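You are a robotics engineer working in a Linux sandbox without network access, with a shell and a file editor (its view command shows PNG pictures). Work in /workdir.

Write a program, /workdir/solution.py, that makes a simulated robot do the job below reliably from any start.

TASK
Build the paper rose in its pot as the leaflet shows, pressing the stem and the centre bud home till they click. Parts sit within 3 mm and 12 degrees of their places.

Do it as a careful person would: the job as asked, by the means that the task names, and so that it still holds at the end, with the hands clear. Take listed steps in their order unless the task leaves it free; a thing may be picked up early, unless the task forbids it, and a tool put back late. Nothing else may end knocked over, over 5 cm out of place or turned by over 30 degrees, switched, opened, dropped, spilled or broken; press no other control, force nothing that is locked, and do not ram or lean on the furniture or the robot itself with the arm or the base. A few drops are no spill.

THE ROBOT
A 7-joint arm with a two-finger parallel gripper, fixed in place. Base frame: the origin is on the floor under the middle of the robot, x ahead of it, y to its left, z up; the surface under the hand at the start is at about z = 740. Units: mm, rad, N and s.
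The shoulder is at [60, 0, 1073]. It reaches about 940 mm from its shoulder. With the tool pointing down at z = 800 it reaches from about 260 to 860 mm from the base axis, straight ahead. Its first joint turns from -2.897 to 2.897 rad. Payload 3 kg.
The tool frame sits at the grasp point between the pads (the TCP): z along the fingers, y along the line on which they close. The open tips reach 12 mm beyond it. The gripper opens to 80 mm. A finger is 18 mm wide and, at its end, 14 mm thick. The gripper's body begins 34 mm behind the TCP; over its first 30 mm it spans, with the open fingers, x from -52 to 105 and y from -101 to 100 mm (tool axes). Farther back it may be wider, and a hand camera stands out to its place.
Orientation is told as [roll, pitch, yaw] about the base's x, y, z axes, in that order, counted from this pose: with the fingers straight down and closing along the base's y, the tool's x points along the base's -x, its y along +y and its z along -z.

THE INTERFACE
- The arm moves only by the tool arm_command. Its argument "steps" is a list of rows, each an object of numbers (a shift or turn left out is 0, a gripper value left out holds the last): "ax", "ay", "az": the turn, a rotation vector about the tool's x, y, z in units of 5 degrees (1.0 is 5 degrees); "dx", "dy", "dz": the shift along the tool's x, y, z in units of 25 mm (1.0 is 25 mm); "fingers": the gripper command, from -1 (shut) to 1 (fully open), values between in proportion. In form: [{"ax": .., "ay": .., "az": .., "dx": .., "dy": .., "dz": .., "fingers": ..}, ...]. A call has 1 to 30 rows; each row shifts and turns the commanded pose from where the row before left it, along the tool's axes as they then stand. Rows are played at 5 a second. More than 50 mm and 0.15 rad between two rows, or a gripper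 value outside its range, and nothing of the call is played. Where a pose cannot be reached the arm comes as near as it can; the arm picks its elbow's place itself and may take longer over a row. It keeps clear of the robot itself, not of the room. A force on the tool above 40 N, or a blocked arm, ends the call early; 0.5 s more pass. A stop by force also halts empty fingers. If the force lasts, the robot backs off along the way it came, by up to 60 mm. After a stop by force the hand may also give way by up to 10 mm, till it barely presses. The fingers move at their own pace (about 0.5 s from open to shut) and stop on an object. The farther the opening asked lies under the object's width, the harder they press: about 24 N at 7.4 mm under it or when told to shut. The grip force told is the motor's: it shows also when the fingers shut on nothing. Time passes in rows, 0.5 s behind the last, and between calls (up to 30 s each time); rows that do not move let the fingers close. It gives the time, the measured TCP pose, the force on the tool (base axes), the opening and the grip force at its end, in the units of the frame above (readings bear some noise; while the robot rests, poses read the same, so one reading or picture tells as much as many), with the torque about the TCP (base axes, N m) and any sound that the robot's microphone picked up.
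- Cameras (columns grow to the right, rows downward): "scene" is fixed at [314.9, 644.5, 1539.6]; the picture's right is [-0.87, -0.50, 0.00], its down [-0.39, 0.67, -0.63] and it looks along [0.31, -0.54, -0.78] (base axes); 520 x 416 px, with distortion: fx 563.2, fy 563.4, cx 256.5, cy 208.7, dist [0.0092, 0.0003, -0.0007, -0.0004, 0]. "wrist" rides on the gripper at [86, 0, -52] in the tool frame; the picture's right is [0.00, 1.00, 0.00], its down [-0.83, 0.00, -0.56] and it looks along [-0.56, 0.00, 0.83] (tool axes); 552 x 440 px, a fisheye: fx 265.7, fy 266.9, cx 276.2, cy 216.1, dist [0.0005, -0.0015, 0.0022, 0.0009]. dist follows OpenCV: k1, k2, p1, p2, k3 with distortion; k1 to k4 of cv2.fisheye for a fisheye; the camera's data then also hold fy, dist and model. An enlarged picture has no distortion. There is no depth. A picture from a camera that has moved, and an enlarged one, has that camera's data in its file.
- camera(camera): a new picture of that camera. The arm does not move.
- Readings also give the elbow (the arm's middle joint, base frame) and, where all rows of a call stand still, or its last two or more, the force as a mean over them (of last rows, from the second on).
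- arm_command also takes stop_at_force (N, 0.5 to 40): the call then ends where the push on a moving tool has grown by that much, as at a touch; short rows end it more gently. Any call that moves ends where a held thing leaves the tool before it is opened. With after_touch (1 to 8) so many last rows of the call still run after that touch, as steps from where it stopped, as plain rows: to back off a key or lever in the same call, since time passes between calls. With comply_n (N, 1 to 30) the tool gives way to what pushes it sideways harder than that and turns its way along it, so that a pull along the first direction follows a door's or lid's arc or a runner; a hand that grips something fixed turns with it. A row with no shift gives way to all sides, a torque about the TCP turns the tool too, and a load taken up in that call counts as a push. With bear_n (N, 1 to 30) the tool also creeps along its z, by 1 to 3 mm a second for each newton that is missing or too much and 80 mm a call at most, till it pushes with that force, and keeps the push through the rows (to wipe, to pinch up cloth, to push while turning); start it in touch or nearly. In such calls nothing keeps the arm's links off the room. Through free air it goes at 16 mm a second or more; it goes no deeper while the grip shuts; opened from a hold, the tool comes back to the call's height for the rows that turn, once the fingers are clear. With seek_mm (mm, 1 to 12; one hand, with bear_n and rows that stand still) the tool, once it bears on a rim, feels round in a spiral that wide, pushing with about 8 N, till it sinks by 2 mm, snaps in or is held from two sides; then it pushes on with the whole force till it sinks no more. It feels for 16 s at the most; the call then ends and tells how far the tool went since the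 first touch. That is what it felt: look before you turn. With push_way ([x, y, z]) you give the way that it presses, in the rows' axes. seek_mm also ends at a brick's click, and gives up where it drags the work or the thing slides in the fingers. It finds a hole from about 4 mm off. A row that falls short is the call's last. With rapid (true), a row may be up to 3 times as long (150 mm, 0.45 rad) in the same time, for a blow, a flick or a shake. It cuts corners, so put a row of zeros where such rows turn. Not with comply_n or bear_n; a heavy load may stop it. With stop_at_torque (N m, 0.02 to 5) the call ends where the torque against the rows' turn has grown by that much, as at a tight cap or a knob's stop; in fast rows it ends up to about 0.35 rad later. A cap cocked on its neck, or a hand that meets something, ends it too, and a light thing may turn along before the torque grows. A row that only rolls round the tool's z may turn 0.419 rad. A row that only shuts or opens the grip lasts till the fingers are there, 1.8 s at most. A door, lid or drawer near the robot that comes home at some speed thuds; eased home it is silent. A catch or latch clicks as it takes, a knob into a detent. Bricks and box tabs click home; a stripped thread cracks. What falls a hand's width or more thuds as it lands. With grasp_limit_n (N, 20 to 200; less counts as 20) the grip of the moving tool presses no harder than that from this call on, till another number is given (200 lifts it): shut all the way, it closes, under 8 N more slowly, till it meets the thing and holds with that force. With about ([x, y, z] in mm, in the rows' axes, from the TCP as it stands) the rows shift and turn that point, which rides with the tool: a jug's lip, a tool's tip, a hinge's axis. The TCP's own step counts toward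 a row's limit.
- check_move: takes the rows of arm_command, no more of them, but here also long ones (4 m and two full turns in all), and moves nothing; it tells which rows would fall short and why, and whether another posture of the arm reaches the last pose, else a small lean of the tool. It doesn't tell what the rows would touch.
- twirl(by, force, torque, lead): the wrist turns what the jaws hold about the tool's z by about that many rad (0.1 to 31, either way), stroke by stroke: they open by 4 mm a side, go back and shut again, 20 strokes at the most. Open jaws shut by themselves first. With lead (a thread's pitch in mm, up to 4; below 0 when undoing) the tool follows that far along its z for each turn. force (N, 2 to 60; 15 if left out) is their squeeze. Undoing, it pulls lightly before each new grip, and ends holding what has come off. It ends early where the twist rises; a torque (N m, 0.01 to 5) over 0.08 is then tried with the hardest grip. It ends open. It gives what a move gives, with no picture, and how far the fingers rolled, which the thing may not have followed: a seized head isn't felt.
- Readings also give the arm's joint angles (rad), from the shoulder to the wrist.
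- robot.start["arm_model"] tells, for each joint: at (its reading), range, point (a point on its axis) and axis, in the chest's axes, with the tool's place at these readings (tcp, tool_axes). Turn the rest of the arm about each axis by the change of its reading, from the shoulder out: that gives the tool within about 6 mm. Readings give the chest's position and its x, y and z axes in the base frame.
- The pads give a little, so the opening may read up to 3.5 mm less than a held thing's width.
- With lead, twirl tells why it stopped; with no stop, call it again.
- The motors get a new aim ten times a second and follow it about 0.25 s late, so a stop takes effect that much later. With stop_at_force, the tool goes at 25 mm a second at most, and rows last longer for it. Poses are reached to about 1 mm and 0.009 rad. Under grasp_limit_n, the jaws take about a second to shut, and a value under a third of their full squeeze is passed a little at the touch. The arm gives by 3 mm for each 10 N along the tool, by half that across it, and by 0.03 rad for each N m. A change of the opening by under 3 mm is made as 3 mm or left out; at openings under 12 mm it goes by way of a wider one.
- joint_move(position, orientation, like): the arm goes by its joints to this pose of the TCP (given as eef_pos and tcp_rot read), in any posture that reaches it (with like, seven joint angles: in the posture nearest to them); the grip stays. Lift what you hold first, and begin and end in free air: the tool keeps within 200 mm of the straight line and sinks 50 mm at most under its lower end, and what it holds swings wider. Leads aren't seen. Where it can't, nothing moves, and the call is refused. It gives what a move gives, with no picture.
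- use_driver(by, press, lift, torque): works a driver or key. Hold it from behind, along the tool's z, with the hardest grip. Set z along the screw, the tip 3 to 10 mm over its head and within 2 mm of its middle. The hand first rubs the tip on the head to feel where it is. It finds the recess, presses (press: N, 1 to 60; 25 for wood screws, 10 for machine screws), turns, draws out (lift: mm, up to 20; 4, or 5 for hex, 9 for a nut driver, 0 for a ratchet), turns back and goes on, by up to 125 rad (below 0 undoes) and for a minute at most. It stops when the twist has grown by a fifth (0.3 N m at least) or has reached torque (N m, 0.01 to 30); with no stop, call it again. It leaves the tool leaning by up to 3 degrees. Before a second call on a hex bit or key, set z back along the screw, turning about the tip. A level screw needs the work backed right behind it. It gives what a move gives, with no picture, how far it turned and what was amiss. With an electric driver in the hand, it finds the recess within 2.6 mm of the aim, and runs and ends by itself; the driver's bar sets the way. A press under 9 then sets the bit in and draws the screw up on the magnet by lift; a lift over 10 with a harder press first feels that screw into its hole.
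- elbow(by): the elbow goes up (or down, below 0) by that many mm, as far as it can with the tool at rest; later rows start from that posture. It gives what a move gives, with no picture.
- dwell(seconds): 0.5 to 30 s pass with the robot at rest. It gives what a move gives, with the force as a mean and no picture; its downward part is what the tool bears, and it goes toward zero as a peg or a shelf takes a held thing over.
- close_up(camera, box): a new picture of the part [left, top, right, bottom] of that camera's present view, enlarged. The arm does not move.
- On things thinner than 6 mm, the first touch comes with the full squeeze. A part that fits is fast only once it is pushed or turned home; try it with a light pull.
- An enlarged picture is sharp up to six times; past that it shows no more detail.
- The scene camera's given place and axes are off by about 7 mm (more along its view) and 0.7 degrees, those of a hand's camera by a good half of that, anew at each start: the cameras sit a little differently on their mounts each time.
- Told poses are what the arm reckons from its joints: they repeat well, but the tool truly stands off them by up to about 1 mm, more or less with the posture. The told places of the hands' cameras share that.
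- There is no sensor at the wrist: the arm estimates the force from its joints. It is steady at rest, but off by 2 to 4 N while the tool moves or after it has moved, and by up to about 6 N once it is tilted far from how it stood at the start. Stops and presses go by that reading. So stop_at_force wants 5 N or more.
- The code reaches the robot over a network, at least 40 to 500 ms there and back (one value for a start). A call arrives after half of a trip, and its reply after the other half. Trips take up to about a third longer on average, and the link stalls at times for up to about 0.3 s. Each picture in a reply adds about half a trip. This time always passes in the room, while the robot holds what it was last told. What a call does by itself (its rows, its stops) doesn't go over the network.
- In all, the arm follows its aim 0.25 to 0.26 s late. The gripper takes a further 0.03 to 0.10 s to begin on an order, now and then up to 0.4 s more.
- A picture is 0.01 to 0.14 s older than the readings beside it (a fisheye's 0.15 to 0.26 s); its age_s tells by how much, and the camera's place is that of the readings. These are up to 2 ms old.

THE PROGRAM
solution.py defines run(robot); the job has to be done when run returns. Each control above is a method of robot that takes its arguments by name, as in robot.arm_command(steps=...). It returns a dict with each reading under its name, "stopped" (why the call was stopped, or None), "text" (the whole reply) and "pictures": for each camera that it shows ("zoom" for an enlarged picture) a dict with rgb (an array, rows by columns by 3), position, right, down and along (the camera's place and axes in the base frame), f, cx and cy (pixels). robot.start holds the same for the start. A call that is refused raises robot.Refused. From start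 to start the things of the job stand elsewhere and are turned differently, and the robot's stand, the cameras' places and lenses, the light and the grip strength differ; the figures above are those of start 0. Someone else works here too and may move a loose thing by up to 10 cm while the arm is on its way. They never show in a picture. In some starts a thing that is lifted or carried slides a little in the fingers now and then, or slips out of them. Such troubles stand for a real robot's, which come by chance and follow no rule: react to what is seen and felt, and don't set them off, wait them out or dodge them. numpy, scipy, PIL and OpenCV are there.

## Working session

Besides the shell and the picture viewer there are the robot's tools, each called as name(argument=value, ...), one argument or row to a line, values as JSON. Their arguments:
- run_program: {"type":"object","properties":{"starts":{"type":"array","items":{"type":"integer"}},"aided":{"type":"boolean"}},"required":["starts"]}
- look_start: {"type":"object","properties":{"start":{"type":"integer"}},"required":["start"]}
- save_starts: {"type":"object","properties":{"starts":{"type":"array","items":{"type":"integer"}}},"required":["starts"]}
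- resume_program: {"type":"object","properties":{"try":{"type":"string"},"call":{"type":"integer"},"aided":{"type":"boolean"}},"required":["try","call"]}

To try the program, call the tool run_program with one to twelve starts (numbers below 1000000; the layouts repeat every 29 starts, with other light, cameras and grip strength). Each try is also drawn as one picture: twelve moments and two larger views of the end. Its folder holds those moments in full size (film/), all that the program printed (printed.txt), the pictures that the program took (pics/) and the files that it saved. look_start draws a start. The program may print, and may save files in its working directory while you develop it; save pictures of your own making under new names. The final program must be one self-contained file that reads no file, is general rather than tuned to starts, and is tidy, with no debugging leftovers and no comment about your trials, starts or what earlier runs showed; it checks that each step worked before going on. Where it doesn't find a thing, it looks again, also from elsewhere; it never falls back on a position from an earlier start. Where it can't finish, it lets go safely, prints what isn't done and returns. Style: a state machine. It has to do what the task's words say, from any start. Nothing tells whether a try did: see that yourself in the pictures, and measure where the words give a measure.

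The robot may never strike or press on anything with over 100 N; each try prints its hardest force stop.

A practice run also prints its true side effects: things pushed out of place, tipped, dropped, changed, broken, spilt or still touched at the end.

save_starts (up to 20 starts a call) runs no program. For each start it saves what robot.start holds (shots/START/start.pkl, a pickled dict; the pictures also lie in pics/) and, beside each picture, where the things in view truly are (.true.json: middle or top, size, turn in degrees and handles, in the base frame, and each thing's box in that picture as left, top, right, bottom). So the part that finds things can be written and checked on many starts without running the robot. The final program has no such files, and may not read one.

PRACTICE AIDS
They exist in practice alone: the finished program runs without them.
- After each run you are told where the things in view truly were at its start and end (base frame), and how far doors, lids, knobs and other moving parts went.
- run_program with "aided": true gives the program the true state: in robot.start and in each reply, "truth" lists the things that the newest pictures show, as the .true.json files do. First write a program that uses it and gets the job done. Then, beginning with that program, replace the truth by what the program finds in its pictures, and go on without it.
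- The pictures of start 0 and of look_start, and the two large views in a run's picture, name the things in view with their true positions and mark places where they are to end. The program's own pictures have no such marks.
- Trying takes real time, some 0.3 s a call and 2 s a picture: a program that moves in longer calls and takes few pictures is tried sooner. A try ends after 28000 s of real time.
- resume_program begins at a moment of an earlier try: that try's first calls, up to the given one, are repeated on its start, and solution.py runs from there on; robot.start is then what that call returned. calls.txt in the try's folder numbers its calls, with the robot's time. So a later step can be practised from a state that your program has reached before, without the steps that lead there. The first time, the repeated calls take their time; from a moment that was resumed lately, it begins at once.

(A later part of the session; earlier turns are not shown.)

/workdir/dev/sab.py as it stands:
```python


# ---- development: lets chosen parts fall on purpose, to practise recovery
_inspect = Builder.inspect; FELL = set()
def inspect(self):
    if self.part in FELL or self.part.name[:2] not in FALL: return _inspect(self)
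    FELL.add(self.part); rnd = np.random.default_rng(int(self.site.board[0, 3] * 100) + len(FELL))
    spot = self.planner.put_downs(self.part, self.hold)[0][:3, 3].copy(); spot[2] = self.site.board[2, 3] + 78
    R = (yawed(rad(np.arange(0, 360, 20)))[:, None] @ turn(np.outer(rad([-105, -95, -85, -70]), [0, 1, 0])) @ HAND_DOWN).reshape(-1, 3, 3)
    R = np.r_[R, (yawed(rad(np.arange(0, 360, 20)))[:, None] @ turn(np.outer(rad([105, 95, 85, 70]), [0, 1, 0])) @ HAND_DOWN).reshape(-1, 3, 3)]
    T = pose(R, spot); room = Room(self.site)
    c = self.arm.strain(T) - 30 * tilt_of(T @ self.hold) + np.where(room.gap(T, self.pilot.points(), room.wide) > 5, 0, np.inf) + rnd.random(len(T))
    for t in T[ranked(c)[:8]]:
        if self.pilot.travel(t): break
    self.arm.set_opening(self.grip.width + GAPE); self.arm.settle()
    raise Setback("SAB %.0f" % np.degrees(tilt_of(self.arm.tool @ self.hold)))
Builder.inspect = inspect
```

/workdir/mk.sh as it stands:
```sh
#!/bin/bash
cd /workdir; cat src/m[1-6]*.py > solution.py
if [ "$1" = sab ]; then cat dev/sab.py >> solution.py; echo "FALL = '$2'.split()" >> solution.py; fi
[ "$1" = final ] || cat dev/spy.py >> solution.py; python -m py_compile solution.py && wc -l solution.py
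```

```bash
cd /workdir; cat src/m5*.py
```

```text
# ---------------------------------------------------------------- ways and viewpoints

def tool_rotations(leans, yaws):
    """Tool rotations for every lean (level turn vector) and yaw."""
    return (turn(leans)[:, None] @ yawed(np.asarray(yaws)) @ HAND_DOWN).reshape(-1, 3, 3)


def outward_leans(point, degrees):
    """Leans that point the fingers away from the robot, or towards it if below 0."""
    return np.outer(rad(degrees), yawed(bearing(point)) @ [0, -1, 0])


class Pilot:
    """Takes the hand from place to place and to viewpoints without touching anything."""

    def __init__(self, arm, eye, site):
        self.arm, self.eye, self.site = arm, eye, site
        self.load = np.zeros((0, 3))

    def points(self):
        return np.r_[hand_points(self.arm.width), self.load]

    def route(self, goal, room):
        """A clear way to the goal, or None: the waypoints up, the posture to swing to, and the waypoints down
        from there. A short way runs straight, with no swing."""
        arm, points = self.arm, self.points()
        level, ends = self.site.board[2, 3], np.stack([arm.aim, goal])
        least = min(room.gap(ends, points, room.tight).min(), 3) - 1
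        (posture,), (strain,) = arm.postures(goal[None])
        if np.isinf(strain):
            return None
        if abs(posture - arm.joints).max() < 0.7 and room.gap(between(*ends, 10), points, room.wide).min() > 10:
            return [], None, [goal]
        top = ends[:, 2, 3].max()
        for height, inward in ((top, 0), (top + 35, 0), (level + 190, 0), (level + 240, 0), (level + 240, 80),
                               (level + 330, 140)):
            over = shifted(ends, np.outer(np.maximum(height - ends[:, 2, 3], 0), UP))
            near = shifted(over, -inward * yawed(bearing(over[:, :3, 3]))[..., 0])
            legs = [np.r_[between(a, b, 10), between(b, c, 10)] for a, b, c in zip(ends, over, near)]
            if room.gap(np.concatenate(legs), points, room.tight).min() < least:
                continue
            (first, _), (last, strain) = arm.postures(near[:1], arm.joints), arm.postures(legs[1][::-3], posture)
            across = arm.kinematics(np.linspace(first[0], last[0], 60))[0]
            if (np.isfinite(np.r_[strain, arm.strain(legs[0][::-3])]).all()
                    and room.gap(across, points, room.wide).min() > 15):
                return [over[0], near[0]], last[0], [near[1], over[1], goal]
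        return None

    def path(self, waypoints):
        """The rows' poses through the waypoints, with a pause at each corner."""
        legs = [np.r_[between(a, b, 30 if len(self.load) else 42), b[None]]
                for a, b in zip([self.arm.aim] + waypoints, waypoints) if not np.allclose(a, b, atol=1e-3)]
        return np.concatenate(legs + [np.zeros((0, 4, 4))])

    def travel(self, goal, then=(), room=None):
        """Goes to the goal if it, and the poses that are to follow, can be reached; tells whether it did."""
        way = self.route(goal, room or Room(self.site))
        if way is None:
            return False
        up, posture, down = way
        if up:
            self.arm.follow(self.path(up))
            try:
                self.arm.swing(down[0], posture)
            except self.arm.robot.Refused:
                return False
        if not self.arm.can_follow(self.path(down + list(then))):
            return False
        self.arm.follow(self.path(down))
        return True

    def viewpoints(self, target, rotations, rows, distances, columns):
        """Tool poses that put the target at those angles of the picture: one group for each choice of
        rotation, row and distance, and in it one pose for each column."""
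        mount = self.eye.mount
        row, distance, column = np.meshgrid(rad(rows), distances, rad(columns), indexing="ij")
        rays = np.stack([np.sin(column), np.cos(column) * np.sin(row), np.cos(column) * np.cos(row)], -1)
        in_tool = carried(mount, (rays * distance[..., None]).reshape(-1, 3))
        tools = pose(rotations[:, None], target - in_tool @ flipped(rotations))
        return tools.reshape(-1, len(columns), 4, 4)

    def look(self, target, radius, groups, steep=rad(70), above=None, cost=0.0):
        """Takes pictures of the target from the best group of viewpoints; wide ones if there is no radius."""
        room, flat = Room(self.site), groups.reshape(-1, 4, 4)
        rays = (flat @ self.eye.mount)[:, :3, 3] - target
        elevation = np.arcsin(rays[:, 2] / norm(rays, axis=1))
        cost = (np.repeat(cost + np.zeros(len(groups)), groups.shape[1]) + 40 * abs(elevation - steep)
                + 10 * tool_tilt(flat) + 0.08 * norm(rays, axis=1)
                + 5 * abs(tool_coordinates(flat)[:, 6] - tool_coordinates(self.arm.aim)[6]))
        cost += np.where(room.gap(flat, self.points(), room.wide) > 8, 0, np.inf)
        if above is not None:
            cost += 60 * self.hidden(room, target, rays, radius, above)
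        clear = np.isfinite(cost)
        cost[clear] += self.arm.strain(flat[clear])
        cost = cost.reshape(len(groups), -1).mean(1)
        for _ in range(12):
            if np.isinf(cost.min()):
                break
            group, views = groups[cost.argmin()], []
            for tool in sorted(group, key=lambda frame: norm(frame[:3, 3] - self.arm.aim[:3, 3])):
                if not self.travel(tool, room=room):
                    break
                views.append(self.eye.zoom(target, radius) if radius else self.eye.wide())
            else:
                return views
            cost[cost.argmin()] = np.inf
            cost += 15 * (angle_between(groups[:, 0], group[0]) < 0.01)
        raise Setback("no viewpoint is in reach")

    def hidden(self, room, target, rays, radius, above):
        """The share of a disc round the target that things taller than `above` hide along each ray."""
        disc = target + np.r_[[[0, 0, 0]], yawed(np.arange(6) * np.pi / 3)[..., 0] * radius * 0.5]
        points = disc[:, None] + rays[:, None, None] * np.linspace(0.02, 0.9, 50)[:, None]
        local = carried(inv(self.site.board), points)
        tops = room.tight[self.site.cells(local)]
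        return ((tops > local[..., 2]) & (tops > above - self.site.board[2, 3])).any(2).mean(1)

    def overview(self, x, y):
        """A wide picture from high over that place of the board."""
        target = place_of(self.site.board, (x, y, 0))
        yaw = bearing(self.site.board[:3, 1])
        rotations = tool_rotations(outward_leans(target, [-15, -8, 0, 10, 20]), [yaw])
        return self.look(target, None, self.viewpoints(target, rotations, [-15], [350], [0]), rad(90))[0]

    def look_twice(self, target, radius, turned=0.0):
        """Two enlarged pictures of a thing on the table from either side of it."""
        yaws = bearing(target) + turned + rad([0, 45, -45, 90, -90, 135, 180])
        rotations = tool_rotations(outward_leans(target, [0, 15, 30]), yaws)
        groups = self.viewpoints(target, rotations, [-20, -8], [160, 200, 250], [-22, 22])
        return self.look(target, radius, groups, above=target[2] + 25)

    def look_like(self, target, radius, tool):
        """Two enlarged pictures with the hand turned much like that pose, so that the errors of both cancel."""
        lean, yaw = tool_coordinates(tool)[3:6], tool_coordinates(tool)[6]
        leans = np.r_[np.outer([1, 0.65, 0.3], lean), lean / 2 + outward_leans(target, [15])]
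        rotations = tool_rotations(leans, yaw + rad([0, 35, -35]))
        groups = np.concatenate([self.viewpoints(target, rotations, [2, -14, -30], [135, 165, 210], columns)
                                 for columns in ([-20, 20], [-36, 0], [0, 36])])
        askew = np.repeat([0, 6, 6], len(groups) // 3)
        return self.look(target, radius, groups, cost=60 * angle_between(groups[:, 0], tool) + askew)


# ---------------------------------------------------------------- grips

GAPE, WIDE_GAPE = 8, 24     # how much wider than a grip the fingers open: as a rule, and over a free spot
APPROACH = 40               # the length of the straight way in to a grip
END_ON = 0.88               # see Planner.end_on
FINGER_CORNERS = [(x * side, 0, z) for x, z in ((9, 12), (10.5, -7), (10.5, -30)) for side in (-1, 1)]


@dataclass
class Grip:
    tool: np.ndarray        # the tool's pose in the part's frame
    width: float
    cost: float


def box_gaps(tools, points, boxes):
    """For each tool pose, the least distance of the points from boxes that ride on the tool."""
    low, high = np.array(boxes, np.float32).transpose(1, 0, 2)[:, :, None]
    gaps = []
    for frame in inv(tools):
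        local = carried(frame, points).astype(np.float32)
        gaps.append((np.maximum(np.maximum(low - local, local - high), 0) ** 2).sum(-1).min())
    return np.sqrt(gaps)


def ranked(cost):
    """The indices of the finite costs, the lowest first."""
    return np.argsort(cost)[:np.isfinite(cost).sum()]


def all_grips(part, frame, spot, endwise):
    """Poses of the tool in the part's frame for all ways to grip it at a spot, how poor each is, and a
    number that alike grips share. An endwise grip closes along the part's axis."""
    if part is CALYX:
        turns = np.arange(5) * FIFTH        # by the tips of two sepals
    elif part in LAYERS:
        turns = rad(np.arange(0, 180, 12))
    else:
        turns = rad(np.arange(0, 1 if endwise else 180, 15)) + (bearing(frame[2]) if tilt_of(frame) > 0.2 else 0)
    grid = np.meshgrid(turns, rad(np.arange(-180, 180, 5)), [0, np.pi], np.arange(-6, 7, 2.0),
                       np.arange(1, 10.1, 1.0), indexing="ij")
    turned, pitch, flip, aside, ahead = (values.ravel() for values in grid)
    rotations = turn([rad(90) * endwise, 0, 0]) @ turn(np.outer(pitch, [0, 1, 0])) @ HAND_DOWN @ yawed(flip)
    grips = pose(yawed(turned)) @ pose(rotations, spot) @ pose(place=-np.c_[aside, 0 * aside, ahead])
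    cost = 15 / (9 - abs(aside)) + 15 / (12 - ahead) + 15 * endwise + 8 * abs(aside) * (spot[0] > 0)
    cost += 2 * (tool_tilt(grips) / rad(30)) ** 2 + 2 * (tool_tilt(frame @ grips) / rad(25)) ** 2
    if part in LAYERS:
        cost += 30 * abs(wrapped(turned, FIFTH / 2))
    return grips, cost, np.arange(len(grips)) // grid[0][0, 0, 0].size * 2 + (ahead > 9)


def restings(part, hold, width):
    """Tool poses, pitched in steps, that set a held part on a level floor at the origin, and how poor each is for
    the next grip: it is best upright, and failing that lying. To get a part off its head, it may fall a little."""
    tools = pose(turn(np.outer(rad(np.arange(-60, 61, 5)), [0, 1, 0])) @ HAND_DOWN)
    frames = tools @ hold
    feet = place_of(frames, part.shape.middle)
    feet[:, 2] = carried(frames, part.shape.corners)[..., 2].min(1)
    body, fingers = [carried(tools, np.concatenate([list(product(*zip(*box))) for box in boxes]))[..., 2].min(1)
                     for boxes in (HAND_BOXES, finger_boxes(width))]
    fall = np.maximum(feet[:, 2] - np.minimum(body - 5, fingers), 0)
    tilt = tilt_of(frames)
    if part.period:
        cost = 80 * tilt + 300 * np.maximum(tilt - rad(75 if part is CALYX else 95), 0)
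    else:
        lying = 80 * abs(tilt - rad(90)) + 25
        cost = lying if part is STEM else np.minimum(80 * tilt, lying)
    cost += 5 * tool_tilt(tools) + np.where(fall < 15, 1.5 * fall, np.inf)
    return shifted(tools, fall[:, None] * UP - feet), cost


class Planner:
    """Chooses how to grip a part, how to hold it over the stem, and where to put it down."""

    def __init__(self, arm, eye, site):
        self.arm, self.eye, self.site = arm, eye, site

    def end_on(self, part, grips):
        """How nearly the camera looks along a held round part (a cosine); from there its tilt cannot be told."""
        sight = place_of(grips, self.eye.mount[:3, 3]) - part.grip
        return sight[..., 2] / norm(sight, axis=-1) * (not part.period)

    def picks(self, part, frame, spot, width, threading=False, endwise=False):
        """The grips at a spot that are clear and in reach where the part lies, the best first."""
        grips, cost, kind = all_grips(part, frame, spot, endwise)
        keep = tool_tilt(frame @ grips) < rad(56)
        if threading:
            spare = carried(grips, FINGER_CORNERS)[..., 2].min(1) - part.floor
            keep &= (spare > -0.01) & (tool_tilt(grips) < rad(101))
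            cost += (part is BUD) * 8 / (abs(spare) + 1.5)
        grips, cost, kind = grips[keep], cost[keep], kind[keep]
        cost += threading * 4 * (tool_tilt(grips) / rad(50)) ** 4
        if threading:
            end_on = self.end_on(part, grips)
            cost += np.where(end_on < END_ON - 0.04, 100 * np.maximum(end_on - 0.7, 0), np.inf)

        room, fingers = Room(self.site, (part, STEM)), finger_boxes(width + GAPE)
        tips = surface_points(fingers[::2] + finger_boxes(width)[::2], 5)
        gaps = room.gap(frame @ grips, tips[tips[:, 2] > 5], room.tight)
        cost += np.where(gaps > 0.6, 4 / np.maximum(gaps, 0.6), np.inf)
        own = part.shape.points[:700]
        best = {}
        for index in ranked(cost):
            if kind[index] not in best and len(best) < 300:
                if box_gaps(grips[index][None], own, HAND_BOXES + fingers + finger_boxes(width + 2.5))[0] > 0.5:
                    best[kind[index]] = index
        grips, cost = grips[list(best.values())], cost[list(best.values())]

        tools = frame @ grips
        for back in (0, 10, 20, APPROACH):
            ways = tools @ pose(place=-back * UP)
            gaps = room.gap(ways, BODY_POINTS, room.tight)
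            cost += np.where(gaps > 1.5, 30 / np.maximum(gaps, 1.5), np.inf)
            cost[room.gap(ways, surface_points(fingers, 3.7), room.tight) < 0.3] = np.inf
            if part is not STEM:
                stem = carried(self.site.stem(), np.outer(np.arange(STEM_LENGTH + 1), UP))
                cost[box_gaps(ways, stem, HAND_BOXES + fingers) < 7] = np.inf
        cost += 0.3 * np.maximum(20 - room.gap(tools, BODY_POINTS, room.wide), 0)
        cost += np.maximum(self.arm.strain(tools), self.arm.strain(shifted(tools, 45 * UP)))
        return [Grip(grips[index], width, cost[index]) for index in ranked(cost)]

    def mountings(self, part, grips):
        """For each grip, the tool's poses with the part at the mouth in each of its turns, and their costs.
        The sprig may go on turned wrongly, as it can be pushed round afterwards."""
        yaws = rad(np.arange(0, 360, 18))
        wrong = abs(wrapped(yaws, part.period or yaws[1])) > 0.01
        if part is not SPRIG:
            yaws, wrong = yaws[~wrong], wrong[~wrong]
        tools = pose(self.site.pot[:3, :3] @ yawed(yaws + part.phase), self.site.mouth()) @ grips[:, None]
        flat, room = tools.reshape(-1, 4, 4), Room(self.site, (STEM,))
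        low = shifted(flat, -(22 if part is STEM else 8) * UP)
        cost = np.where(room.gap(low, BODY_POINTS, room.tight) > 5, 0, np.inf)
        cost += 0.2 * np.maximum(25 - room.gap(low, BODY_POINTS, room.wide), 0)
        clear = np.isfinite(cost)
        cost[clear] += np.max([self.arm.strain(shifted(flat[clear], rise * UP)) for rise in (-10, 60)], 0)
        cost += 1.5 * abs(tool_coordinates(flat)[:, 6] - bearing(flat[:, :3, 3]))
        return tools, cost.reshape(tools.shape[:2]) + 30 * wrong

    def grips(self, part, frame):
        """Grips with which the part can go straight on to the stem, the best first; else any that lift it."""
        grips = self.picks(part, frame, part.grip, part.width, threading=True)[:80]
        if grips:
            cost = [grip.cost for grip in grips] + self.mountings(part, np.array([g.tool for g in grips]))[1].min(1)
            grips = [grips[index] for index in ranked(cost)]
        if grips:
            return grips
        spots = [(part.grip, part.width)] + [(height * UP, width) for height, width in part.lifts]
        grips = [grip for spot, width in spots for grip in self.picks(part, frame, spot, width)]
        if part is BUD:
            grips += self.picks(part, frame, part.shape.middle, 32, endwise=True)
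        return sorted(grips, key=lambda grip: grip.cost + restings(part, inv(grip.tool), grip.width)[1].min())

    def depth(self, part, tool):
        """How far the tool can sink from that pose at the mouth before the hand comes near the rose."""
        depths = np.arange(0, self.site.mouth()[2] - self.site.home(part)[2, 3] - (3.4 if part is BUD else 1.5), 0.5)
        tools, room = shifted(tool, -np.outer(depths, UP)), Room(self.site, (STEM,))
        boxes = HAND_BOXES + finger_boxes(part.width - 3) + finger_boxes(part.width + GAPE)
        clear = (box_gaps(tools, self.site.rose_points(), boxes) > 0.6) & (room.gap(tools, BODY_POINTS, room.tight) > 4)
        clear &= np.repeat(np.isfinite(self.arm.strain(tools[::8])), 8)[:len(tools)]
        return depths[max(np.argmin(np.r_[clear, False]) - 1, 0)]

    def nudges(self, frame):
        """Arcs round the stem on which the shut fingertips push a leaf of the sprig to its place, the best first."""
        home, room = self.site.home(SPRIG), Room(self.site, (STEM, SPRIG))
        error = wrapped(lean_and_yaw(home[:3, :3].T @ frame[:3, :3])[1], np.pi)
        turns = np.sign(error) * np.arange(0, abs(error) + rad(20), rad(3))[::-1]
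        arcs, cost = [], []
        for leaf_yaw, lean, flip in product((0, np.pi), (25, 33), (0, np.pi)):
            touch = pose(turn([0, rad(lean), 0]) @ HAND_DOWN @ yawed(flip), (28, 26 * np.sign(error), 22))
            arcs.append(home @ pose(yawed(leaf_yaw + turns)) @ touch)
            clear = room.gap(arcs[-1], BODY_POINTS, room.tight).min() > 5
            unbroken = abs(np.diff(tool_coordinates(arcs[-1])[:, 6])).max() < 1
            cost.append(self.arm.strain(arcs[-1]).max() + 0.1 * lean if clear and unbroken else np.inf)
        return [arcs[index] for index in ranked(np.array(cost))]

    def put_downs(self, part, hold):
        """Tool poses that set the held part on a free spot of the board, the best first. A part that is to lie
        points its top at the robot, which suits a slanted grip."""
        room = Room(self.site)
        free = ndimage.distance_transform_edt(room.bare == 0)[::8, ::8] * CELL
        spots = carried(self.site.board, np.stack([MAP_X, MAP_Y, 0 * MAP_X], -1)[::8, ::8])
        merit = np.minimum(free, 45) + 0.1 * np.minimum(self.site.distances(self.site.pot[:3, 3])[::8, ::8], 200)
        merit -= 0.1 * abs(norm(spots[..., :2], axis=-1) - 600)
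        spots = spots.reshape(-1, 3)[np.argsort(-merit, axis=None)[:18:3]]
        tools, cost = restings(part, hold, self.arm.width)
        places = pose(yawed(rad(np.arange(0, 360, 30))), spots[:, None]).reshape(-1, 1, 4, 4)
        tools, cost = (places @ tools).reshape(-1, 4, 4), np.tile(cost, len(places))
        frames = tools @ hold
        cost += 10 * (frames[:, :3, 2] * yawed(bearing(frames[:, :3, 3]))[..., 0]).sum(1)
        clear = np.isfinite(cost) & (room.gap(tools, BODY_POINTS, room.tight) > 4)
        clear &= room.gap(tools, surface_points(finger_boxes(self.arm.width + WIDE_GAPE), 5), room.tight) > -0.5
        return tools[clear][ranked(cost[clear] + self.arm.strain(tools[clear]))]
```

```bash
cd /workdir; cat src/m6*.py
```

```text
# ---------------------------------------------------------------- the state machine

CLEAR, HOVER = 28, 4         # heights over the stem's tip at which a part is measured and lined up
SEARCH = [(0, 0), (1.1, 0), (-1.1, 0), (0, 1.1), (0, -1.1), (2.2, 0), (-2.2, 0), (1.3, 1.3), (-1.3, -1.3),
          (1.3, -1.3), (-1.3, 1.3)]
TRIES_FOR_A_PART, TRIES_IN_ALL = 14, 45


class Builder:
    """Each state is a method that does one step, checks it and returns the next state."""

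    def __init__(self, robot):
        self.robot = robot
        self.arm = Arm(robot)
        self.eye = Eye(self.arm)
        self.site = Site(pose())
        self.pilot = Pilot(self.arm, self.eye, self.site)
        self.planner = Planner(self.arm, self.eye, self.site)
        self.calibrated = self.bud_seen = False
        self.part = STEM            # the part being dealt with
        self.grip = None            # the grip chosen for it
        self.hold = None            # its pose in the tool frame while it is held
        self.left = pose()          # the pose in which a part last left the hand
        self.misjudged = None       # the error with which pictures give that pose
        self.good_fit = 0.0         # the quality of fit that shows that it has not shifted
        self.goal = None            # the pose in which it begins to go on
        self.presses = 0            # how often it has been pressed since it went on
        self.released = set()       # the parts that have been let go over their places
        self.setbacks = []          # the part that was due at each setback
        self.put_aside = []         # the part at each time that one was put down for a new grip
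        self.not_found = []         # (part, place) where a close look did not find that part

    def run(self):
        state = self.find_board
        while state:
            try:
                state = state()
            except (Setback, self.robot.Refused, ValueError, LookupError, cv2.error) as trouble:
                print(f"{self.part.name}: {trouble}")
                if state in (self.give_up, self.finish):
                    break
                self.setbacks.append(self.due())
                state = self.give_up if self.is_hopeless() else self.recover
        missing = [part.name for part in PARTS if part not in self.site.placed]
        print("Not done: " + ", ".join(missing) if missing else "The rose is built.")

    def is_hopeless(self):
        tries = self.setbacks + self.put_aside
        return tries.count(self.due()) > TRIES_FOR_A_PART or len(tries) > TRIES_IN_ALL

    def due(self):
        return next((part for part in PARTS if part not in self.site.placed), None)

    # ------------------------------------------------------------ finding things

    def find_board(self):
        height = TABLE_TOP + BOARD_THICKNESS
        views = [View(self.robot.camera(camera="scene")["pictures"]["scene"])]
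        if len(self.setbacks) % 2 and not self.calibrated:
            views = []
            for way in yawed(rad([-40, 10, 60])):
                self.arm.move(pose(way @ HAND_DOWN, way @ [440, 0, height + 380]))
                views.append(self.eye.wide())
        board = board_from_afar(views, height)
        if board is None:
            raise Setback("the board is not in sight")
        self.site.set_board(board)
        self.site.trace_board(self.overviews())
        self.site.loose = {} if self.site.placed else {STEM: self.site.board @ pose(place=HOLDER_ON_BOARD)}
        return self.calibrate

    def overviews(self, y=-60):
        places = [-220, 0, 220]
        if self.site.on_board(self.arm.tool[:3, 3])[0] > 0:
            places.reverse()
        return [self.pilot.overview(x, y) for x in places]

    def calibrate(self):
        """Finds the pot and the camera's true place on the hand from views of the pot from several sides."""
        site, pot, views = self.site, self.site.pot[:3, 3], []
        for turns, distance, columns in (([90, 70, 110, -110], 190, [-25, 25]), ([-30, -15, 0], 190, [-25, 25]),
                                         ([-15, 0], 340, [0])):
            rotations = tool_rotations(outward_leans(pot, [0, 10, 20]), bearing(pot) + rad(turns))
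            views += self.pilot.look(pot, 62, self.pilot.viewpoints(pot, rotations, [-12], [distance], columns))
        views = [view.behind(site.rose((POT,))) for view in views] if site.placed else views
        fits = {depth: Fit(POT, site.pot, [view.moved_to(view.told @ pose(place=depth * UP)) for view in views],
                           [8, 8, 0.3, 1e-3, 1e-3, 1e-4], 0, 14, [3, 3, 6, 0.006, 0.006, 0.006],
                           (None, None, 8, 6, 4, 3, 2, 2)) for depth in (0, 4, -4, 8, -8)}
        depth = max(fits, key=lambda depth: fits[depth].quality)
        if fits[depth].quality < 0.45:
            raise Setback("the pot is not where it seemed to be")
        self.eye.correction = pose(place=depth * UP) @ fits[depth].correction
        site.set_board(shifted(site.board, (fits[depth].frame[:3, 3] - pot) * [1, 1, 0]))
        self.calibrated = True
        return self.survey

    def survey(self):
        """Tells from wide pictures which part lies where, looking farther afield while one is missing."""
        site, views = self.site, []
        in_holder = STEM not in site.placed and not any(part is STEM for part, _ in self.not_found)
        wanted = [part for part in PARTS if part not in site.placed and not (part is STEM and in_holder)]
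        for y in (-60, -300):
            views += self.overviews(y)
            blobs = site.survey(views)
            cost = np.full((len(wanted), len(blobs) + len(wanted)), 12.0)
            for (i, part), (j, blob) in product(enumerate(wanted), enumerate(blobs)):
                misses = sum(other is part and norm(place - blob.place) < 25 for other, place in self.not_found)
                cost[i, j] = blob.mismatch(part) + 3 * misses
            site.loose = {wanted[i]: blobs[j].frame(wanted[i], site.board)
                          for i, j in zip(*linear_sum_assignment(cost)) if j < len(blobs)}
            if len(site.loose) == len(wanted):
                break
        if in_holder:
            site.loose[STEM] = site.board @ pose(place=HOLDER_ON_BOARD)
        site.map_clutter()
        return self.choose

    def choose(self):
        """Takes the parts in the leaflet's order, but sees early whether the rose would shut the bud in."""
        if self.due() is None:
            return self.finish
        self.part = self.due()
        if self.part is SPRIG and BUD in self.site.loose and not self.bud_seen:
            self.part, self.bud_seen = BUD, True
        return self.locate

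    def locate(self):
        """Measures the part's pose in two enlarged pictures."""
        part, site = self.part, self.site
        missed = part not in site.loose or any(other is part for other, _ in self.not_found)
        if missed and part in self.released and self.setbacks.count(part) % 2:
            return self.verify
        guess = site.loose.get(part, pose(turn([0, rad(90) * (part is STEM), 0]), site.pot[:3, 3]))
        target = place_of(guess, part.shape.middle)
        turned = rad(25) * (self.setbacks.count(self.due()) % 3 - 1 if self.setbacks else 0)
        if part is STEM and tilt_of(guess) < 0.2:
            views = self.pilot.look_twice(place_of(guess, 85 * UP), 28, turned)
            fit = Fit(STEM_TIP, guess, views, [3, 3, 1, 0.02, 0.02, 1e-4], STEM_LENGTH, 8)
        else:
            views = self.pilot.look_twice(target, part.shape.radius + 12, turned)
            fit = pose_on_table(part, views, site.tint, target, site.levels(target, part.shape.radius))
        if fit is None or fit.quality < 0.5:
            self.not_found.append((part, target))
            raise Setback("it is not where it was expected")
        site.loose[part] = site.rested(part, self.foot_first(fit.frame) if part is STEM else fit.frame)
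        if part is SPRIG and site.is_on_stem(fit.frame):
            return self.verify
        if part is not self.due() and Planner(self.arm, self.eye, site.before_last()).grips(part, site.loose[part]):
            return self.choose
        return self.reach

    def foot_first(self, frame):
        """The stem's ends look alike: its foot is the lower one, or the one nearer to where the foot left the hand."""
        ends = frame, frame @ pose(turn([np.pi, 0, 0]), STEM_LENGTH * UP)
        return min(ends, key=lambda end: norm((end - self.left)[:2, 3]) + 2 * end[2, 3])

    # ------------------------------------------------------------ picking up

    def reach(self):
        """Brings the open hand to the part and makes sure that the part is still there."""
        part, frame = self.part, self.site.loose[self.part]
        for self.grip in self.planner.grips(part, frame)[:12]:
            tool = frame @ self.grip.tool
            self.arm.set_opening(self.grip.width + GAPE)
            if self.pilot.travel(tool @ pose(place=-APPROACH * UP), then=[tool, shifted(tool, 45 * UP)]):
                break
        else:
            raise Setback("no grip is in reach")
        view = self.eye.zoom(place_of(frame, part.shape.middle), part.shape.radius + 8)
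        fit = Fit(part.shape, frame, [view], [2, 2, 0.7, 0.03, 0.03, 0.1], part.grip[2], 3)
        if fit.quality < 0.4:
            raise Setback("it has moved")
        self.site.loose[part] = fit.frame
        return self.grasp

    def grasp(self):
        part, arm, site = self.part, self.arm, self.site
        frame = site.loose[part]
        tool = pose(arm.aim[:3, :3], (frame @ self.grip.tool)[:3, 3])
        arm.move_exactly(tool @ pose(place=-22 * UP))
        if arm.feel(arm.aim @ pose(place=22 * UP), 8, 3):
            raise Setback("the hand met something on its way to the grip")
        arm.set_opening(self.grip.width - part.pinch, grasp_limit_n=20)
        arm.settle()
        if not (arm.is_holding() and self.grip.width - 8 < arm.width < self.grip.width + 3):
            arm.set_opening(self.grip.width + GAPE)
            raise Setback("the fingers did not close on it as they should")
        self.set_hold(inv(arm.tool) @ site.loose.pop(part))
        self.gauge_hold()
        arm.move(shifted(arm.aim, (site.mouth()[2] - frame[2, 3] + 15 if site.is_on_stem(frame) else 45) * UP), 15)
        return self.inspect

    def set_hold(self, hold):
        if hold is None and self.hold is not None:
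            self.left = self.arm.tool @ self.hold
        self.hold = hold
        self.pilot.load = np.zeros((0, 3)) if hold is None else carried(hold, self.part.shape.points[::5])

    def gauge_hold(self):
        """One picture tells a part's distance poorly, so its error is noted while the part still lies where it was."""
        self.misjudged = np.zeros(3)
        frame, quality = self.fit_hold()
        self.good_fit = np.clip(quality - 0.07, self.part.clear_fit, 0.85)
        seen, known = [place_of(hold, self.part.shape.middle) for hold in (frame, self.hold)]
        ray = (seen - self.eye.mount[:3, 3]) / norm(seen - self.eye.mount[:3, 3])
        if quality > 0.55 and norm(seen - known) < 4:
            self.misjudged = 0.8 * ray * (ray @ (seen - known))

    def fit_hold(self, *changes):
        """The held part's pose and the quality of its fit. Unless the fit is good at once, the part is also tried
        as changed in the hand: slid down (mm), pitched between the pads and turned on its axis (degrees)."""
        part, pads, best = self.part, pose(place=7 * UP), None
        view = self.eye.zoom(place_of(self.arm.tool @ self.hold, part.shape.middle), part.shape.radius + 10)
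        view = view.behind(self.site.rose()).moved_to(self.eye.mount)
        for slide, pitch, yaw in ((0, 0, 0),) + changes:
            guess = pads @ pose(turn([0, rad(pitch), 0])) @ inv(pads) @ self.hold @ pose(yawed(rad(yaw)))
            guess = shifted(guess, self.misjudged - slide * self.arm.tool[2, :3])
            fit = Fit(part.shape, guess, [view], [2, 1.5, 2, 0.06, 0.12, 0.1], part.grip[2])
            if best is None and fit.quality > self.good_fit and part is not STEM:
                return shifted(fit.frame, -self.misjudged), fit.quality
            best = fit if best is None or fit.quality > best.quality + 0.02 else best
        return shifted(best.frame, -self.misjudged), best.quality

    def measure_hold(self):
        slides = (0, 4, 8, 13) if self.part is STEM else (0, 6)
        yaws = (0, -16, 16) if self.part.period else (0,)
        frame, quality = self.fit_hold(*product(slides, (0, -9, 9, -19, 19, -31, 31, -45, 45), yaws))
        if quality < 0.5:
            raise Setback("it cannot be made out in the hand")
        self.set_hold(frame)

    def inspect(self):
        """Measures how the part sits in the hand, and sees whether it can go on like that."""
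        self.measure_hold()
        if self.part is not self.due() or self.planner.end_on(self.part, inv(self.hold)) > END_ON:
            return self.put_down
        return self.aim

    def put_down(self):
        """Sets the part on a free spot, from which it can be taken in a better way."""
        for tool in self.planner.put_downs(self.part, self.hold)[:10]:
            if self.pilot.travel(shifted(tool, 35 * UP), then=[tool]):
                break
        else:
            raise Setback("there is no spot to put it down")
        self.arm.feel(shifted(tool, -0.5 * UP), 6, 2)
        self.site.loose[self.part] = self.let_go(WIDE_GAPE)
        self.put_aside.append(self.part)
        return self.give_up if self.is_hopeless() else self.choose

    def let_go(self, gape=GAPE):
        """Opens the fingers and rises clear; returns the pose in which the part was left."""
        self.arm.set_opening(self.grip.width + gape)
        self.set_hold(None)
        self.rise()
        return self.left

    def rise(self):
        """Goes straight up till the hand and its load are clear of what is under them."""
        tools = shifted(self.arm.aim, np.outer(np.arange(30, 131, 10), UP))
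        room = Room(self.site)
        clear = room.gap(tools, self.pilot.points(), room.wide) > 15
        self.arm.move(tools[np.argmax(np.r_[clear[:-1], True])], 15)

    # ------------------------------------------------------------ putting on

    def aim(self):
        """Measures where the stem's tip, or the hole in the pot, is with the hand turned as it will be there."""
        part, site = self.part, self.site
        tools, cost = self.planner.mountings(part, inv(self.hold)[None])
        for tool in tools[0, ranked(cost[0])[:5]]:
            if self.planner.depth(part, tool) >= 3 and self.pilot.route(shifted(tool, CLEAR * UP), Room(site)):
                break
        else:
            return self.put_down
        radius = 62 if part is STEM else 40 if tool_tilt(tool) > rad(30) else 22
        views = self.pilot.look_like(site.mouth(), radius, tool)
        views = [view.behind(part.shape.mesh_at(view.camera @ inv(self.eye.mount) @ self.hold)) for view in views]
        if part is STEM:
            guess = site.pot
            fit = Fit(POT, guess, views, [3, 3, 0.5, 1e-3, 1e-3, 1e-4], 0)
        else:
            guess = site.placed[STEM]
            fit = Fit(STEM_TIP, guess, [view.behind(site.rose((STEM,))) for view in views],
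                      [2, 2, 0.5, 1e-3, 1e-3, 1e-4], STEM_LENGTH, 3)
            if fit.quality < 0.45:
                guess = site.pot
                rose = site.rose()
                fit = Fit(Shape([(carried(inv(guess), rose[0]), rose[1])]), guess, views,
                          [2, 2, 0.7, 1e-3, 1e-3, 1e-4], STEM_TOP, 3)
        if fit.quality < 0.35:
            raise Setback("the place where it goes on cannot be made out")
        self.goal = shifted(tool @ self.hold, (fit.frame - guess)[:3, 3])
        return self.thread

    def thread(self):
        """Lowers the part on to the stem, or the stem into the pot, trying a little aside where it misses."""
        part, arm = self.part, self.arm
        sight = (self.goal @ inv(self.hold) @ self.eye.mount)[:3, 3] - self.goal[:3, 3]
        for offset in SEARCH:
            goal = shifted(self.goal, yawed(bearing(sight)) @ (*offset, 0) * (2 if part is STEM else 1))
            if not self.pilot.travel(shifted(goal @ inv(self.hold), CLEAR * UP)):
                raise Setback("there is no way to the pot")
            self.measure_hold()
            tool = goal @ inv(self.hold)
            depth = self.planner.depth(part, tool)
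            if depth < 2.5 or angle_between(tool, arm.aim) > rad(15):
                raise Setback("it has shifted in the hand")
            arm.move(shifted(tool, CLEAR * UP))
            arm.clicked = False
            if not arm.feel(shifted(tool, (HOVER + 2) * UP), 8, 5):
                arm.move_exactly(shifted(tool, HOVER * UP))
                arm.feel(shifted(arm.aim, -(HOVER + min(depth, 8)) * UP), 6)
            sunk = goal[2, 3] - (arm.tool @ self.hold)[2, 3]
            if sunk > min(depth - 1, 2.6) and self.is_on(goal):
                arm.feel(shifted(arm.aim, -(depth - sunk) * UP), 6, 3)
                return self.push_stem if part is STEM else self.release
            arm.move(shifted(arm.aim, (sunk + CLEAR) * UP), 15)
        raise Setback("it does not go on")

    def is_on(self, goal):
        """Whether the part has sunk with the hand, rather than given way in the fingers."""
        frame, quality = self.fit_hold()
        sunk = goal[2, 3] - (self.arm.tool @ frame)[2, 3]
        return quality < 0.45 or (sunk > 1.5 and angle_between(frame, self.hold) < rad(6))

    def push_stem(self):
        if not self.arm.clicked:
            self.arm.feel(shifted(self.arm.aim, -10 * UP), 20)
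        return self.release

    def release(self):
        """Lets the part go. The calyx is pushed on to its seat first, so that its sepals cannot cling to a finger."""
        part, site, arm = self.part, self.site, self.arm
        high = (arm.tool @ self.hold)[2, 3] - site.home(part)[2, 3]
        if part is CALYX and high < 4:
            arm.feel(shifted(arm.aim, -(high + 4) * UP), 10)
        site.loose[part], self.presses = self.let_go(), 0
        self.released.add(part)
        return self.press if part is STEM and not arm.clicked else self.verify

    def press(self):
        """Pushes the stem or the bud home with the shut fingertips; the height at which they stop tells if it is."""
        part, site, arm = self.part, self.site, self.arm
        home = place_of(site.home(part), (STEM_LENGTH if part is STEM else BUD_LENGTH) * UP) + 12 * UP
        site.loose[part] = shifted(site.home(part), 4 * UP)
        self.presses += 1
        arm.set_opening(0)
        for rotation in tool_rotations(outward_leans(home, [0, 8]), bearing(home) + rad([0, 90])):
            if self.pilot.travel(pose(rotation, home + 30 * UP), then=[pose(rotation, home)]):
                break
        else:
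            raise Setback("it cannot be reached to press it")
        arm.move(pose(rotation, home + 16 * UP))
        for force in (12, 22, 30):
            arm.feel(pose(rotation, home - 8 * UP), force)
            high = arm.tool[2, 3] - home[2]
            arm.move(shifted(arm.aim, 5 * UP))
            if arm.clicked or high < -3:
                break
        arm.move(pose(rotation, home + 30 * UP))
        if part is STEM:
            return self.verify
        del site.loose[part]
        if not (arm.clicked and -3 < high < 2):
            raise Setback("it has not clicked home")
        site.placed[part] = site.home(part)
        return self.choose

    def verify(self):
        """Looks whether the part is in its seat; if it is on but not seated, it is taken again."""
        part, site = self.part, self.site
        if part is BUD:
            return self.review
        fit = self.fit_on_rose(part, site.loose.pop(part, site.home(part)))
        home = site.home(part)
        if fit.quality < 0.45:
            raise Setback("it is not to be seen in its place")
        high = fit.frame[2, 3] - home[2, 3]
        if part is STEM and high < 5 and not self.arm.clicked and self.presses < 2:
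            return self.press
        if high < (1 if part is STEM and not self.arm.clicked else 2.2) and difference(part, home, fit.frame) < rad(9):
            site.placed[part] = fit.frame
            return self.choose
        site.loose[part] = fit.frame
        return self.nudge if part is SPRIG and high < 2.2 else self.reach

    def review(self):
        """Makes sure that the last layer is still in its seat before the bud is pressed; else the bud comes off."""
        site, last = self.site, LAYERS[-1]
        site.loose[BUD] = shifted(site.home(BUD), 4 * UP)
        fit = self.fit_on_rose(last, site.placed.pop(last))
        if fit.quality < 0.4:
            return self.reach
        site.placed[last] = fit.frame
        return self.press

    def nudge(self):
        """Turns the sprig on the stem till its leaves point the right way."""
        arm, site = self.arm, self.site
        arm.set_opening(0)
        for arc in self.planner.nudges(site.loose[SPRIG]):
            if self.pilot.travel(shifted(arc[0], 35 * UP), then=arc[::3]):
                break
        else:
            raise Setback("its leaves cannot be reached to turn it")
        if arm.feel(arc[0], 8, 4) or arm.follow(arc, stop_at_force=12):
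            raise Setback("it cannot be turned")
        arm.settle()
        arm.follow(arc[-2:-6:-1])
        arm.move(shifted(arm.aim, 35 * UP))
        site.loose[SPRIG] = site.home(SPRIG)
        return self.verify

    def fit_on_rose(self, part, left):
        """The fit of the part on the stem, or of the stem in the pot, where it was left in about that pose."""
        site = self.site
        home = site.home(part)
        target = place_of(home, (STEM_LENGTH - 5) * UP if part is STEM else part.shape.middle)
        upright = pose(yawed(bearing(target)) @ HAND_DOWN, target)
        views = self.pilot.look_like(target, 30 if part is STEM else part.shape.radius + 12, upright)
        others = [other.shape.mesh_at(frame) for other, frame in site.loose.items() if site.is_on_stem(frame)]
        views = [view.behind(joined([site.rose()] + others)) for view in views]
        yaw = lean_and_yaw(left[:3, :3])[1]
        turns = [0] + list(np.arange(1, part.period / rad(12) - 0.1) * rad(12))
        best = None
        for high, turned in product((0, 4, 9, 16), turns):
            guess = pose(yawed(yaw + turned), home[:3, 3] + high * UP)
            if part is STEM:
                fit = Fit(STEM_TIP, guess, views, [2, 2, 3, 0.02, 0.02, 1e-4], STEM_LENGTH)
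            else:
                fit = Fit(part.shape, guess, views, [1, 1, 3, 0.06, 0.06, 0.15], 0, 3)
            best = fit if best is None or fit.quality > best.quality else best
            if best.quality > 0.68:
                break
        return best

    # ------------------------------------------------------------ setbacks and endings

    def recover(self):
        """Gets clear, sees whether the part is still in the hand, and goes on from there."""
        self.arm.settle()
        self.arm.aim = self.arm.tool.copy()
        if not self.calibrated:
            return self.find_board
        if not self.arm.is_holding():
            self.set_hold(None)
        self.rise()
        if self.hold is None:
            return self.survey if self.setbacks.count(self.due()) % 3 else self.find_board
        return self.put_down if self.setbacks.count(self.due()) % 3 == 0 else self.inspect

    def give_up(self):
        """Sets down what the hand holds: on a free spot, or failing that straight below."""
        self.recover()
        if self.hold is not None:
            try:
                self.put_down()
            except (Setback, self.robot.Refused):
                self.arm.feel(shifted(self.arm.aim, (TABLE_TOP - self.arm.aim[2, 3]) * UP), 6, 5)
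                self.let_go()
        return self.finish

    def finish(self):
        """Leaves the open hand well clear of the rose."""
        self.arm.move(shifted(self.arm.aim, 50 * UP))
        self.arm.set_opening(80)


def run(robot):
    Builder(robot).run()
```

```bash
cd /workdir; ./mk.sh; cat dev/rep.py; cat dev/spy.py
```

```text
1965 solution.py
"""Summary of runs: end state against the truth, misses in threading."""
import sys,glob,re,pickle,numpy as np
for d in sorted(sum([glob.glob('/workdir/runs/%s_start*'%r) for r in sys.argv[1:]],[]),key=lambda d:int(d.split('start')[1])):
    o=[];feel=[]
    for l in open(d+'/trace.txt'):
        w=l.split()
        if w[0]=='feel': feel.append(('T' if w[1]=='True' else '')+re.sub(r'\s+',' ',l[l.index('['):].strip()).replace('[ ','['))
        elif w[0] in('call','check:'):
            if 'stopped' in l: o.append('STOP(%s)'%l[l.index('stopped')+8:][:70].strip())
        else:
            if w[2]=='thread' and len(feel)>2: o.append(w[3]+''.join(feel[:-1][:4]))
            if w[2]=='put_down': o.append('put:'+w[3])
            if 'SETBACK' in l: o.append('%s/%s!'%(w[2],w[3]))
            if w[2]=='thread' and w[3]=='centr': o.append('bud'+re.search(r'tilt(\S+)',l).group(1))
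            feel=[]
    print(d.split('start')[1],' '.join(o))


# ---- development wrapper
import pickle, time, traceback
_Fit = Fit
JOINTS = []; LOG = []; FITS = []; TRUTH = {}; NOW = [0, 0]; B = []
class Fit(_Fit):
    def __init__(s, *a, **k):
        _Fit.__init__(s, *a, **k); s.args = (a[3:], k); s.truth = dict(TRUTH); s.tool = B[0].arm.tool.copy(); FITS.append(s)
def _name(shape): return next((n for n, v in [(p.name, p.shape) for p in PARTS] + [('tip', STEM_TIP), ('pot', POT)] if v is shape), 'rose')
def _view(v): return {k: x for k, x in v.__dict__.items() if k not in ('smooth', 'edge_maps')}
def run(robot):
    out = open('trace.txt', 'w')
    class Spy:
        def __getattr__(s, n):
            a = getattr(robot, n)
            if n in ('start', 'Refused'): return a
            def f(**k):
                r = a(**k); NOW[1] += 1
                if 't' in r: NOW[0] = r['t']
                if 'joint angles' in r: JOINTS.append((NOW[1], r['joint angles'], r['eef_pos'], r['tcp_rot']))
                for t in r.get('truth', []) or []: TRUTH[t['name']] = t
                if n == 'joint_move' and max(abs(np.array(r['joint angles']) - k['like'])) > .25: out.write('      call %d swing off %s\n' % (NOW[1], (np.array(r['joint angles']) - k['like']).round(1)))
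                if n == 'arm_command' and ((r.get('stopped') and 'as was asked' not in r['text']) or 'heard' in r['text'] or 'reach' in r['text']):
                    out.write('      call %d %s z%.1f %s\n' % (NOW[1], {a: b for a, b in k.items() if a != 'steps'}, r['eef_pos'][2], [l[:110] for l in r['text'].split('\n') if 'stopped' in l or 'heard' in l or 'reach' in l]))
                if n == 'check_move' and 'fall short' in r['text']: out.write('      check: %s\n' % r['text'][:200].replace('\n', ' '))
                return r
            return f
    b = Builder(Spy()); B.append(b); feel = b.arm.feel
    def felt(goal, force, step=1.0):
        r = feel(goal, force, step)
        if b.hold is not None and b.goal is not None and norm((b.goal - b.arm.tool @ b.hold)[:2, 3]) < 9:
            d = (b.arm.tool @ b.hold - b.goal)[:3, 3]; e = yawed(bearing((b.arm.tool @ b.eye.mount - b.goal)[:3, 3])).T @ d
            out.write('      feel %s %s\n' % (r, e.round(1)))
        return r
    b.arm.feel = felt
    def wrap(name):
        m = getattr(b, name)
        def f():
            del FITS[:]; t0 = time.process_time(); c0 = NOW[1]; res = 'EXC'
            try:
                r = m(); res = ''; return r
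            except Exception as e:
                res = 'SETBACK %s' % e; raise
            finally:
                fits = FITS[:] if name not in ('locate', 'calibrate') else sorted(FITS, key=lambda f: -f.quality)[:1]
                out.write('%d t%.0f %s %s cpu%.1f w%.1f/%.0f tilt%+.0f %s %s\n' % (c0, NOW[0], name, b.part.name[:5], time.process_time() - t0, b.arm.width, b.arm.squeeze, np.degrees(tool_tilt(b.arm.tool)) * np.sign(b.arm.tool[2, 0]),
                    ' '.join('[%s q%.2f %s %s]' % (_name(f.shape)[:3], f.quality, ','.join('%.1f' % x for x in f.change[:3]), ','.join('%.0f' % x for x in np.degrees(f.change[3:6]))) for f in fits[:9]), res)); out.flush()
                LOG.append(dict(state=name, part=b.part.name, call=c0, res=res, truth=dict(TRUTH), tool=b.arm.tool.copy(), hold=b.hold, goal=b.goal, mount=b.eye.mount, width=b.arm.width,
                    site=dict(board=b.site.board, leaflet=b.site.leaflet, tint=b.site.tint, loose={p.name: f for p, f in b.site.loose.items()}, placed={p.name: f for p, f in b.site.placed.items()}, clutter=b.site.clutter),
                    fits=[dict(shape=_name(f.shape), guess=f.guess, frame=f.frame, q=f.quality, args=f.args, truth=f.truth, tool=f.tool, views=[_view(v) for v in f.views]) for f in fits]))
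        f.__name__ = name; setattr(b, name, f)
    for name in 'find_board calibrate survey locate reach grasp inspect put_down aim thread push_stem release press verify review nudge recover finish give_up'.split(): wrap(name)
    import builtins; said = []; globals()['print'] = lambda t: said.append(t.replace(' petal layer', '')[:48] if 'Trace' not in t and 'line' not in t else t)
    try: b.run()
    except Exception: print(traceback.format_exc()[-900:])
    builtins.print('; '.join(said)); pickle.dump(LOG, open('log.pkl', 'wb')); pickle.dump(JOINTS, open('joints.pkl', 'wb'))
```

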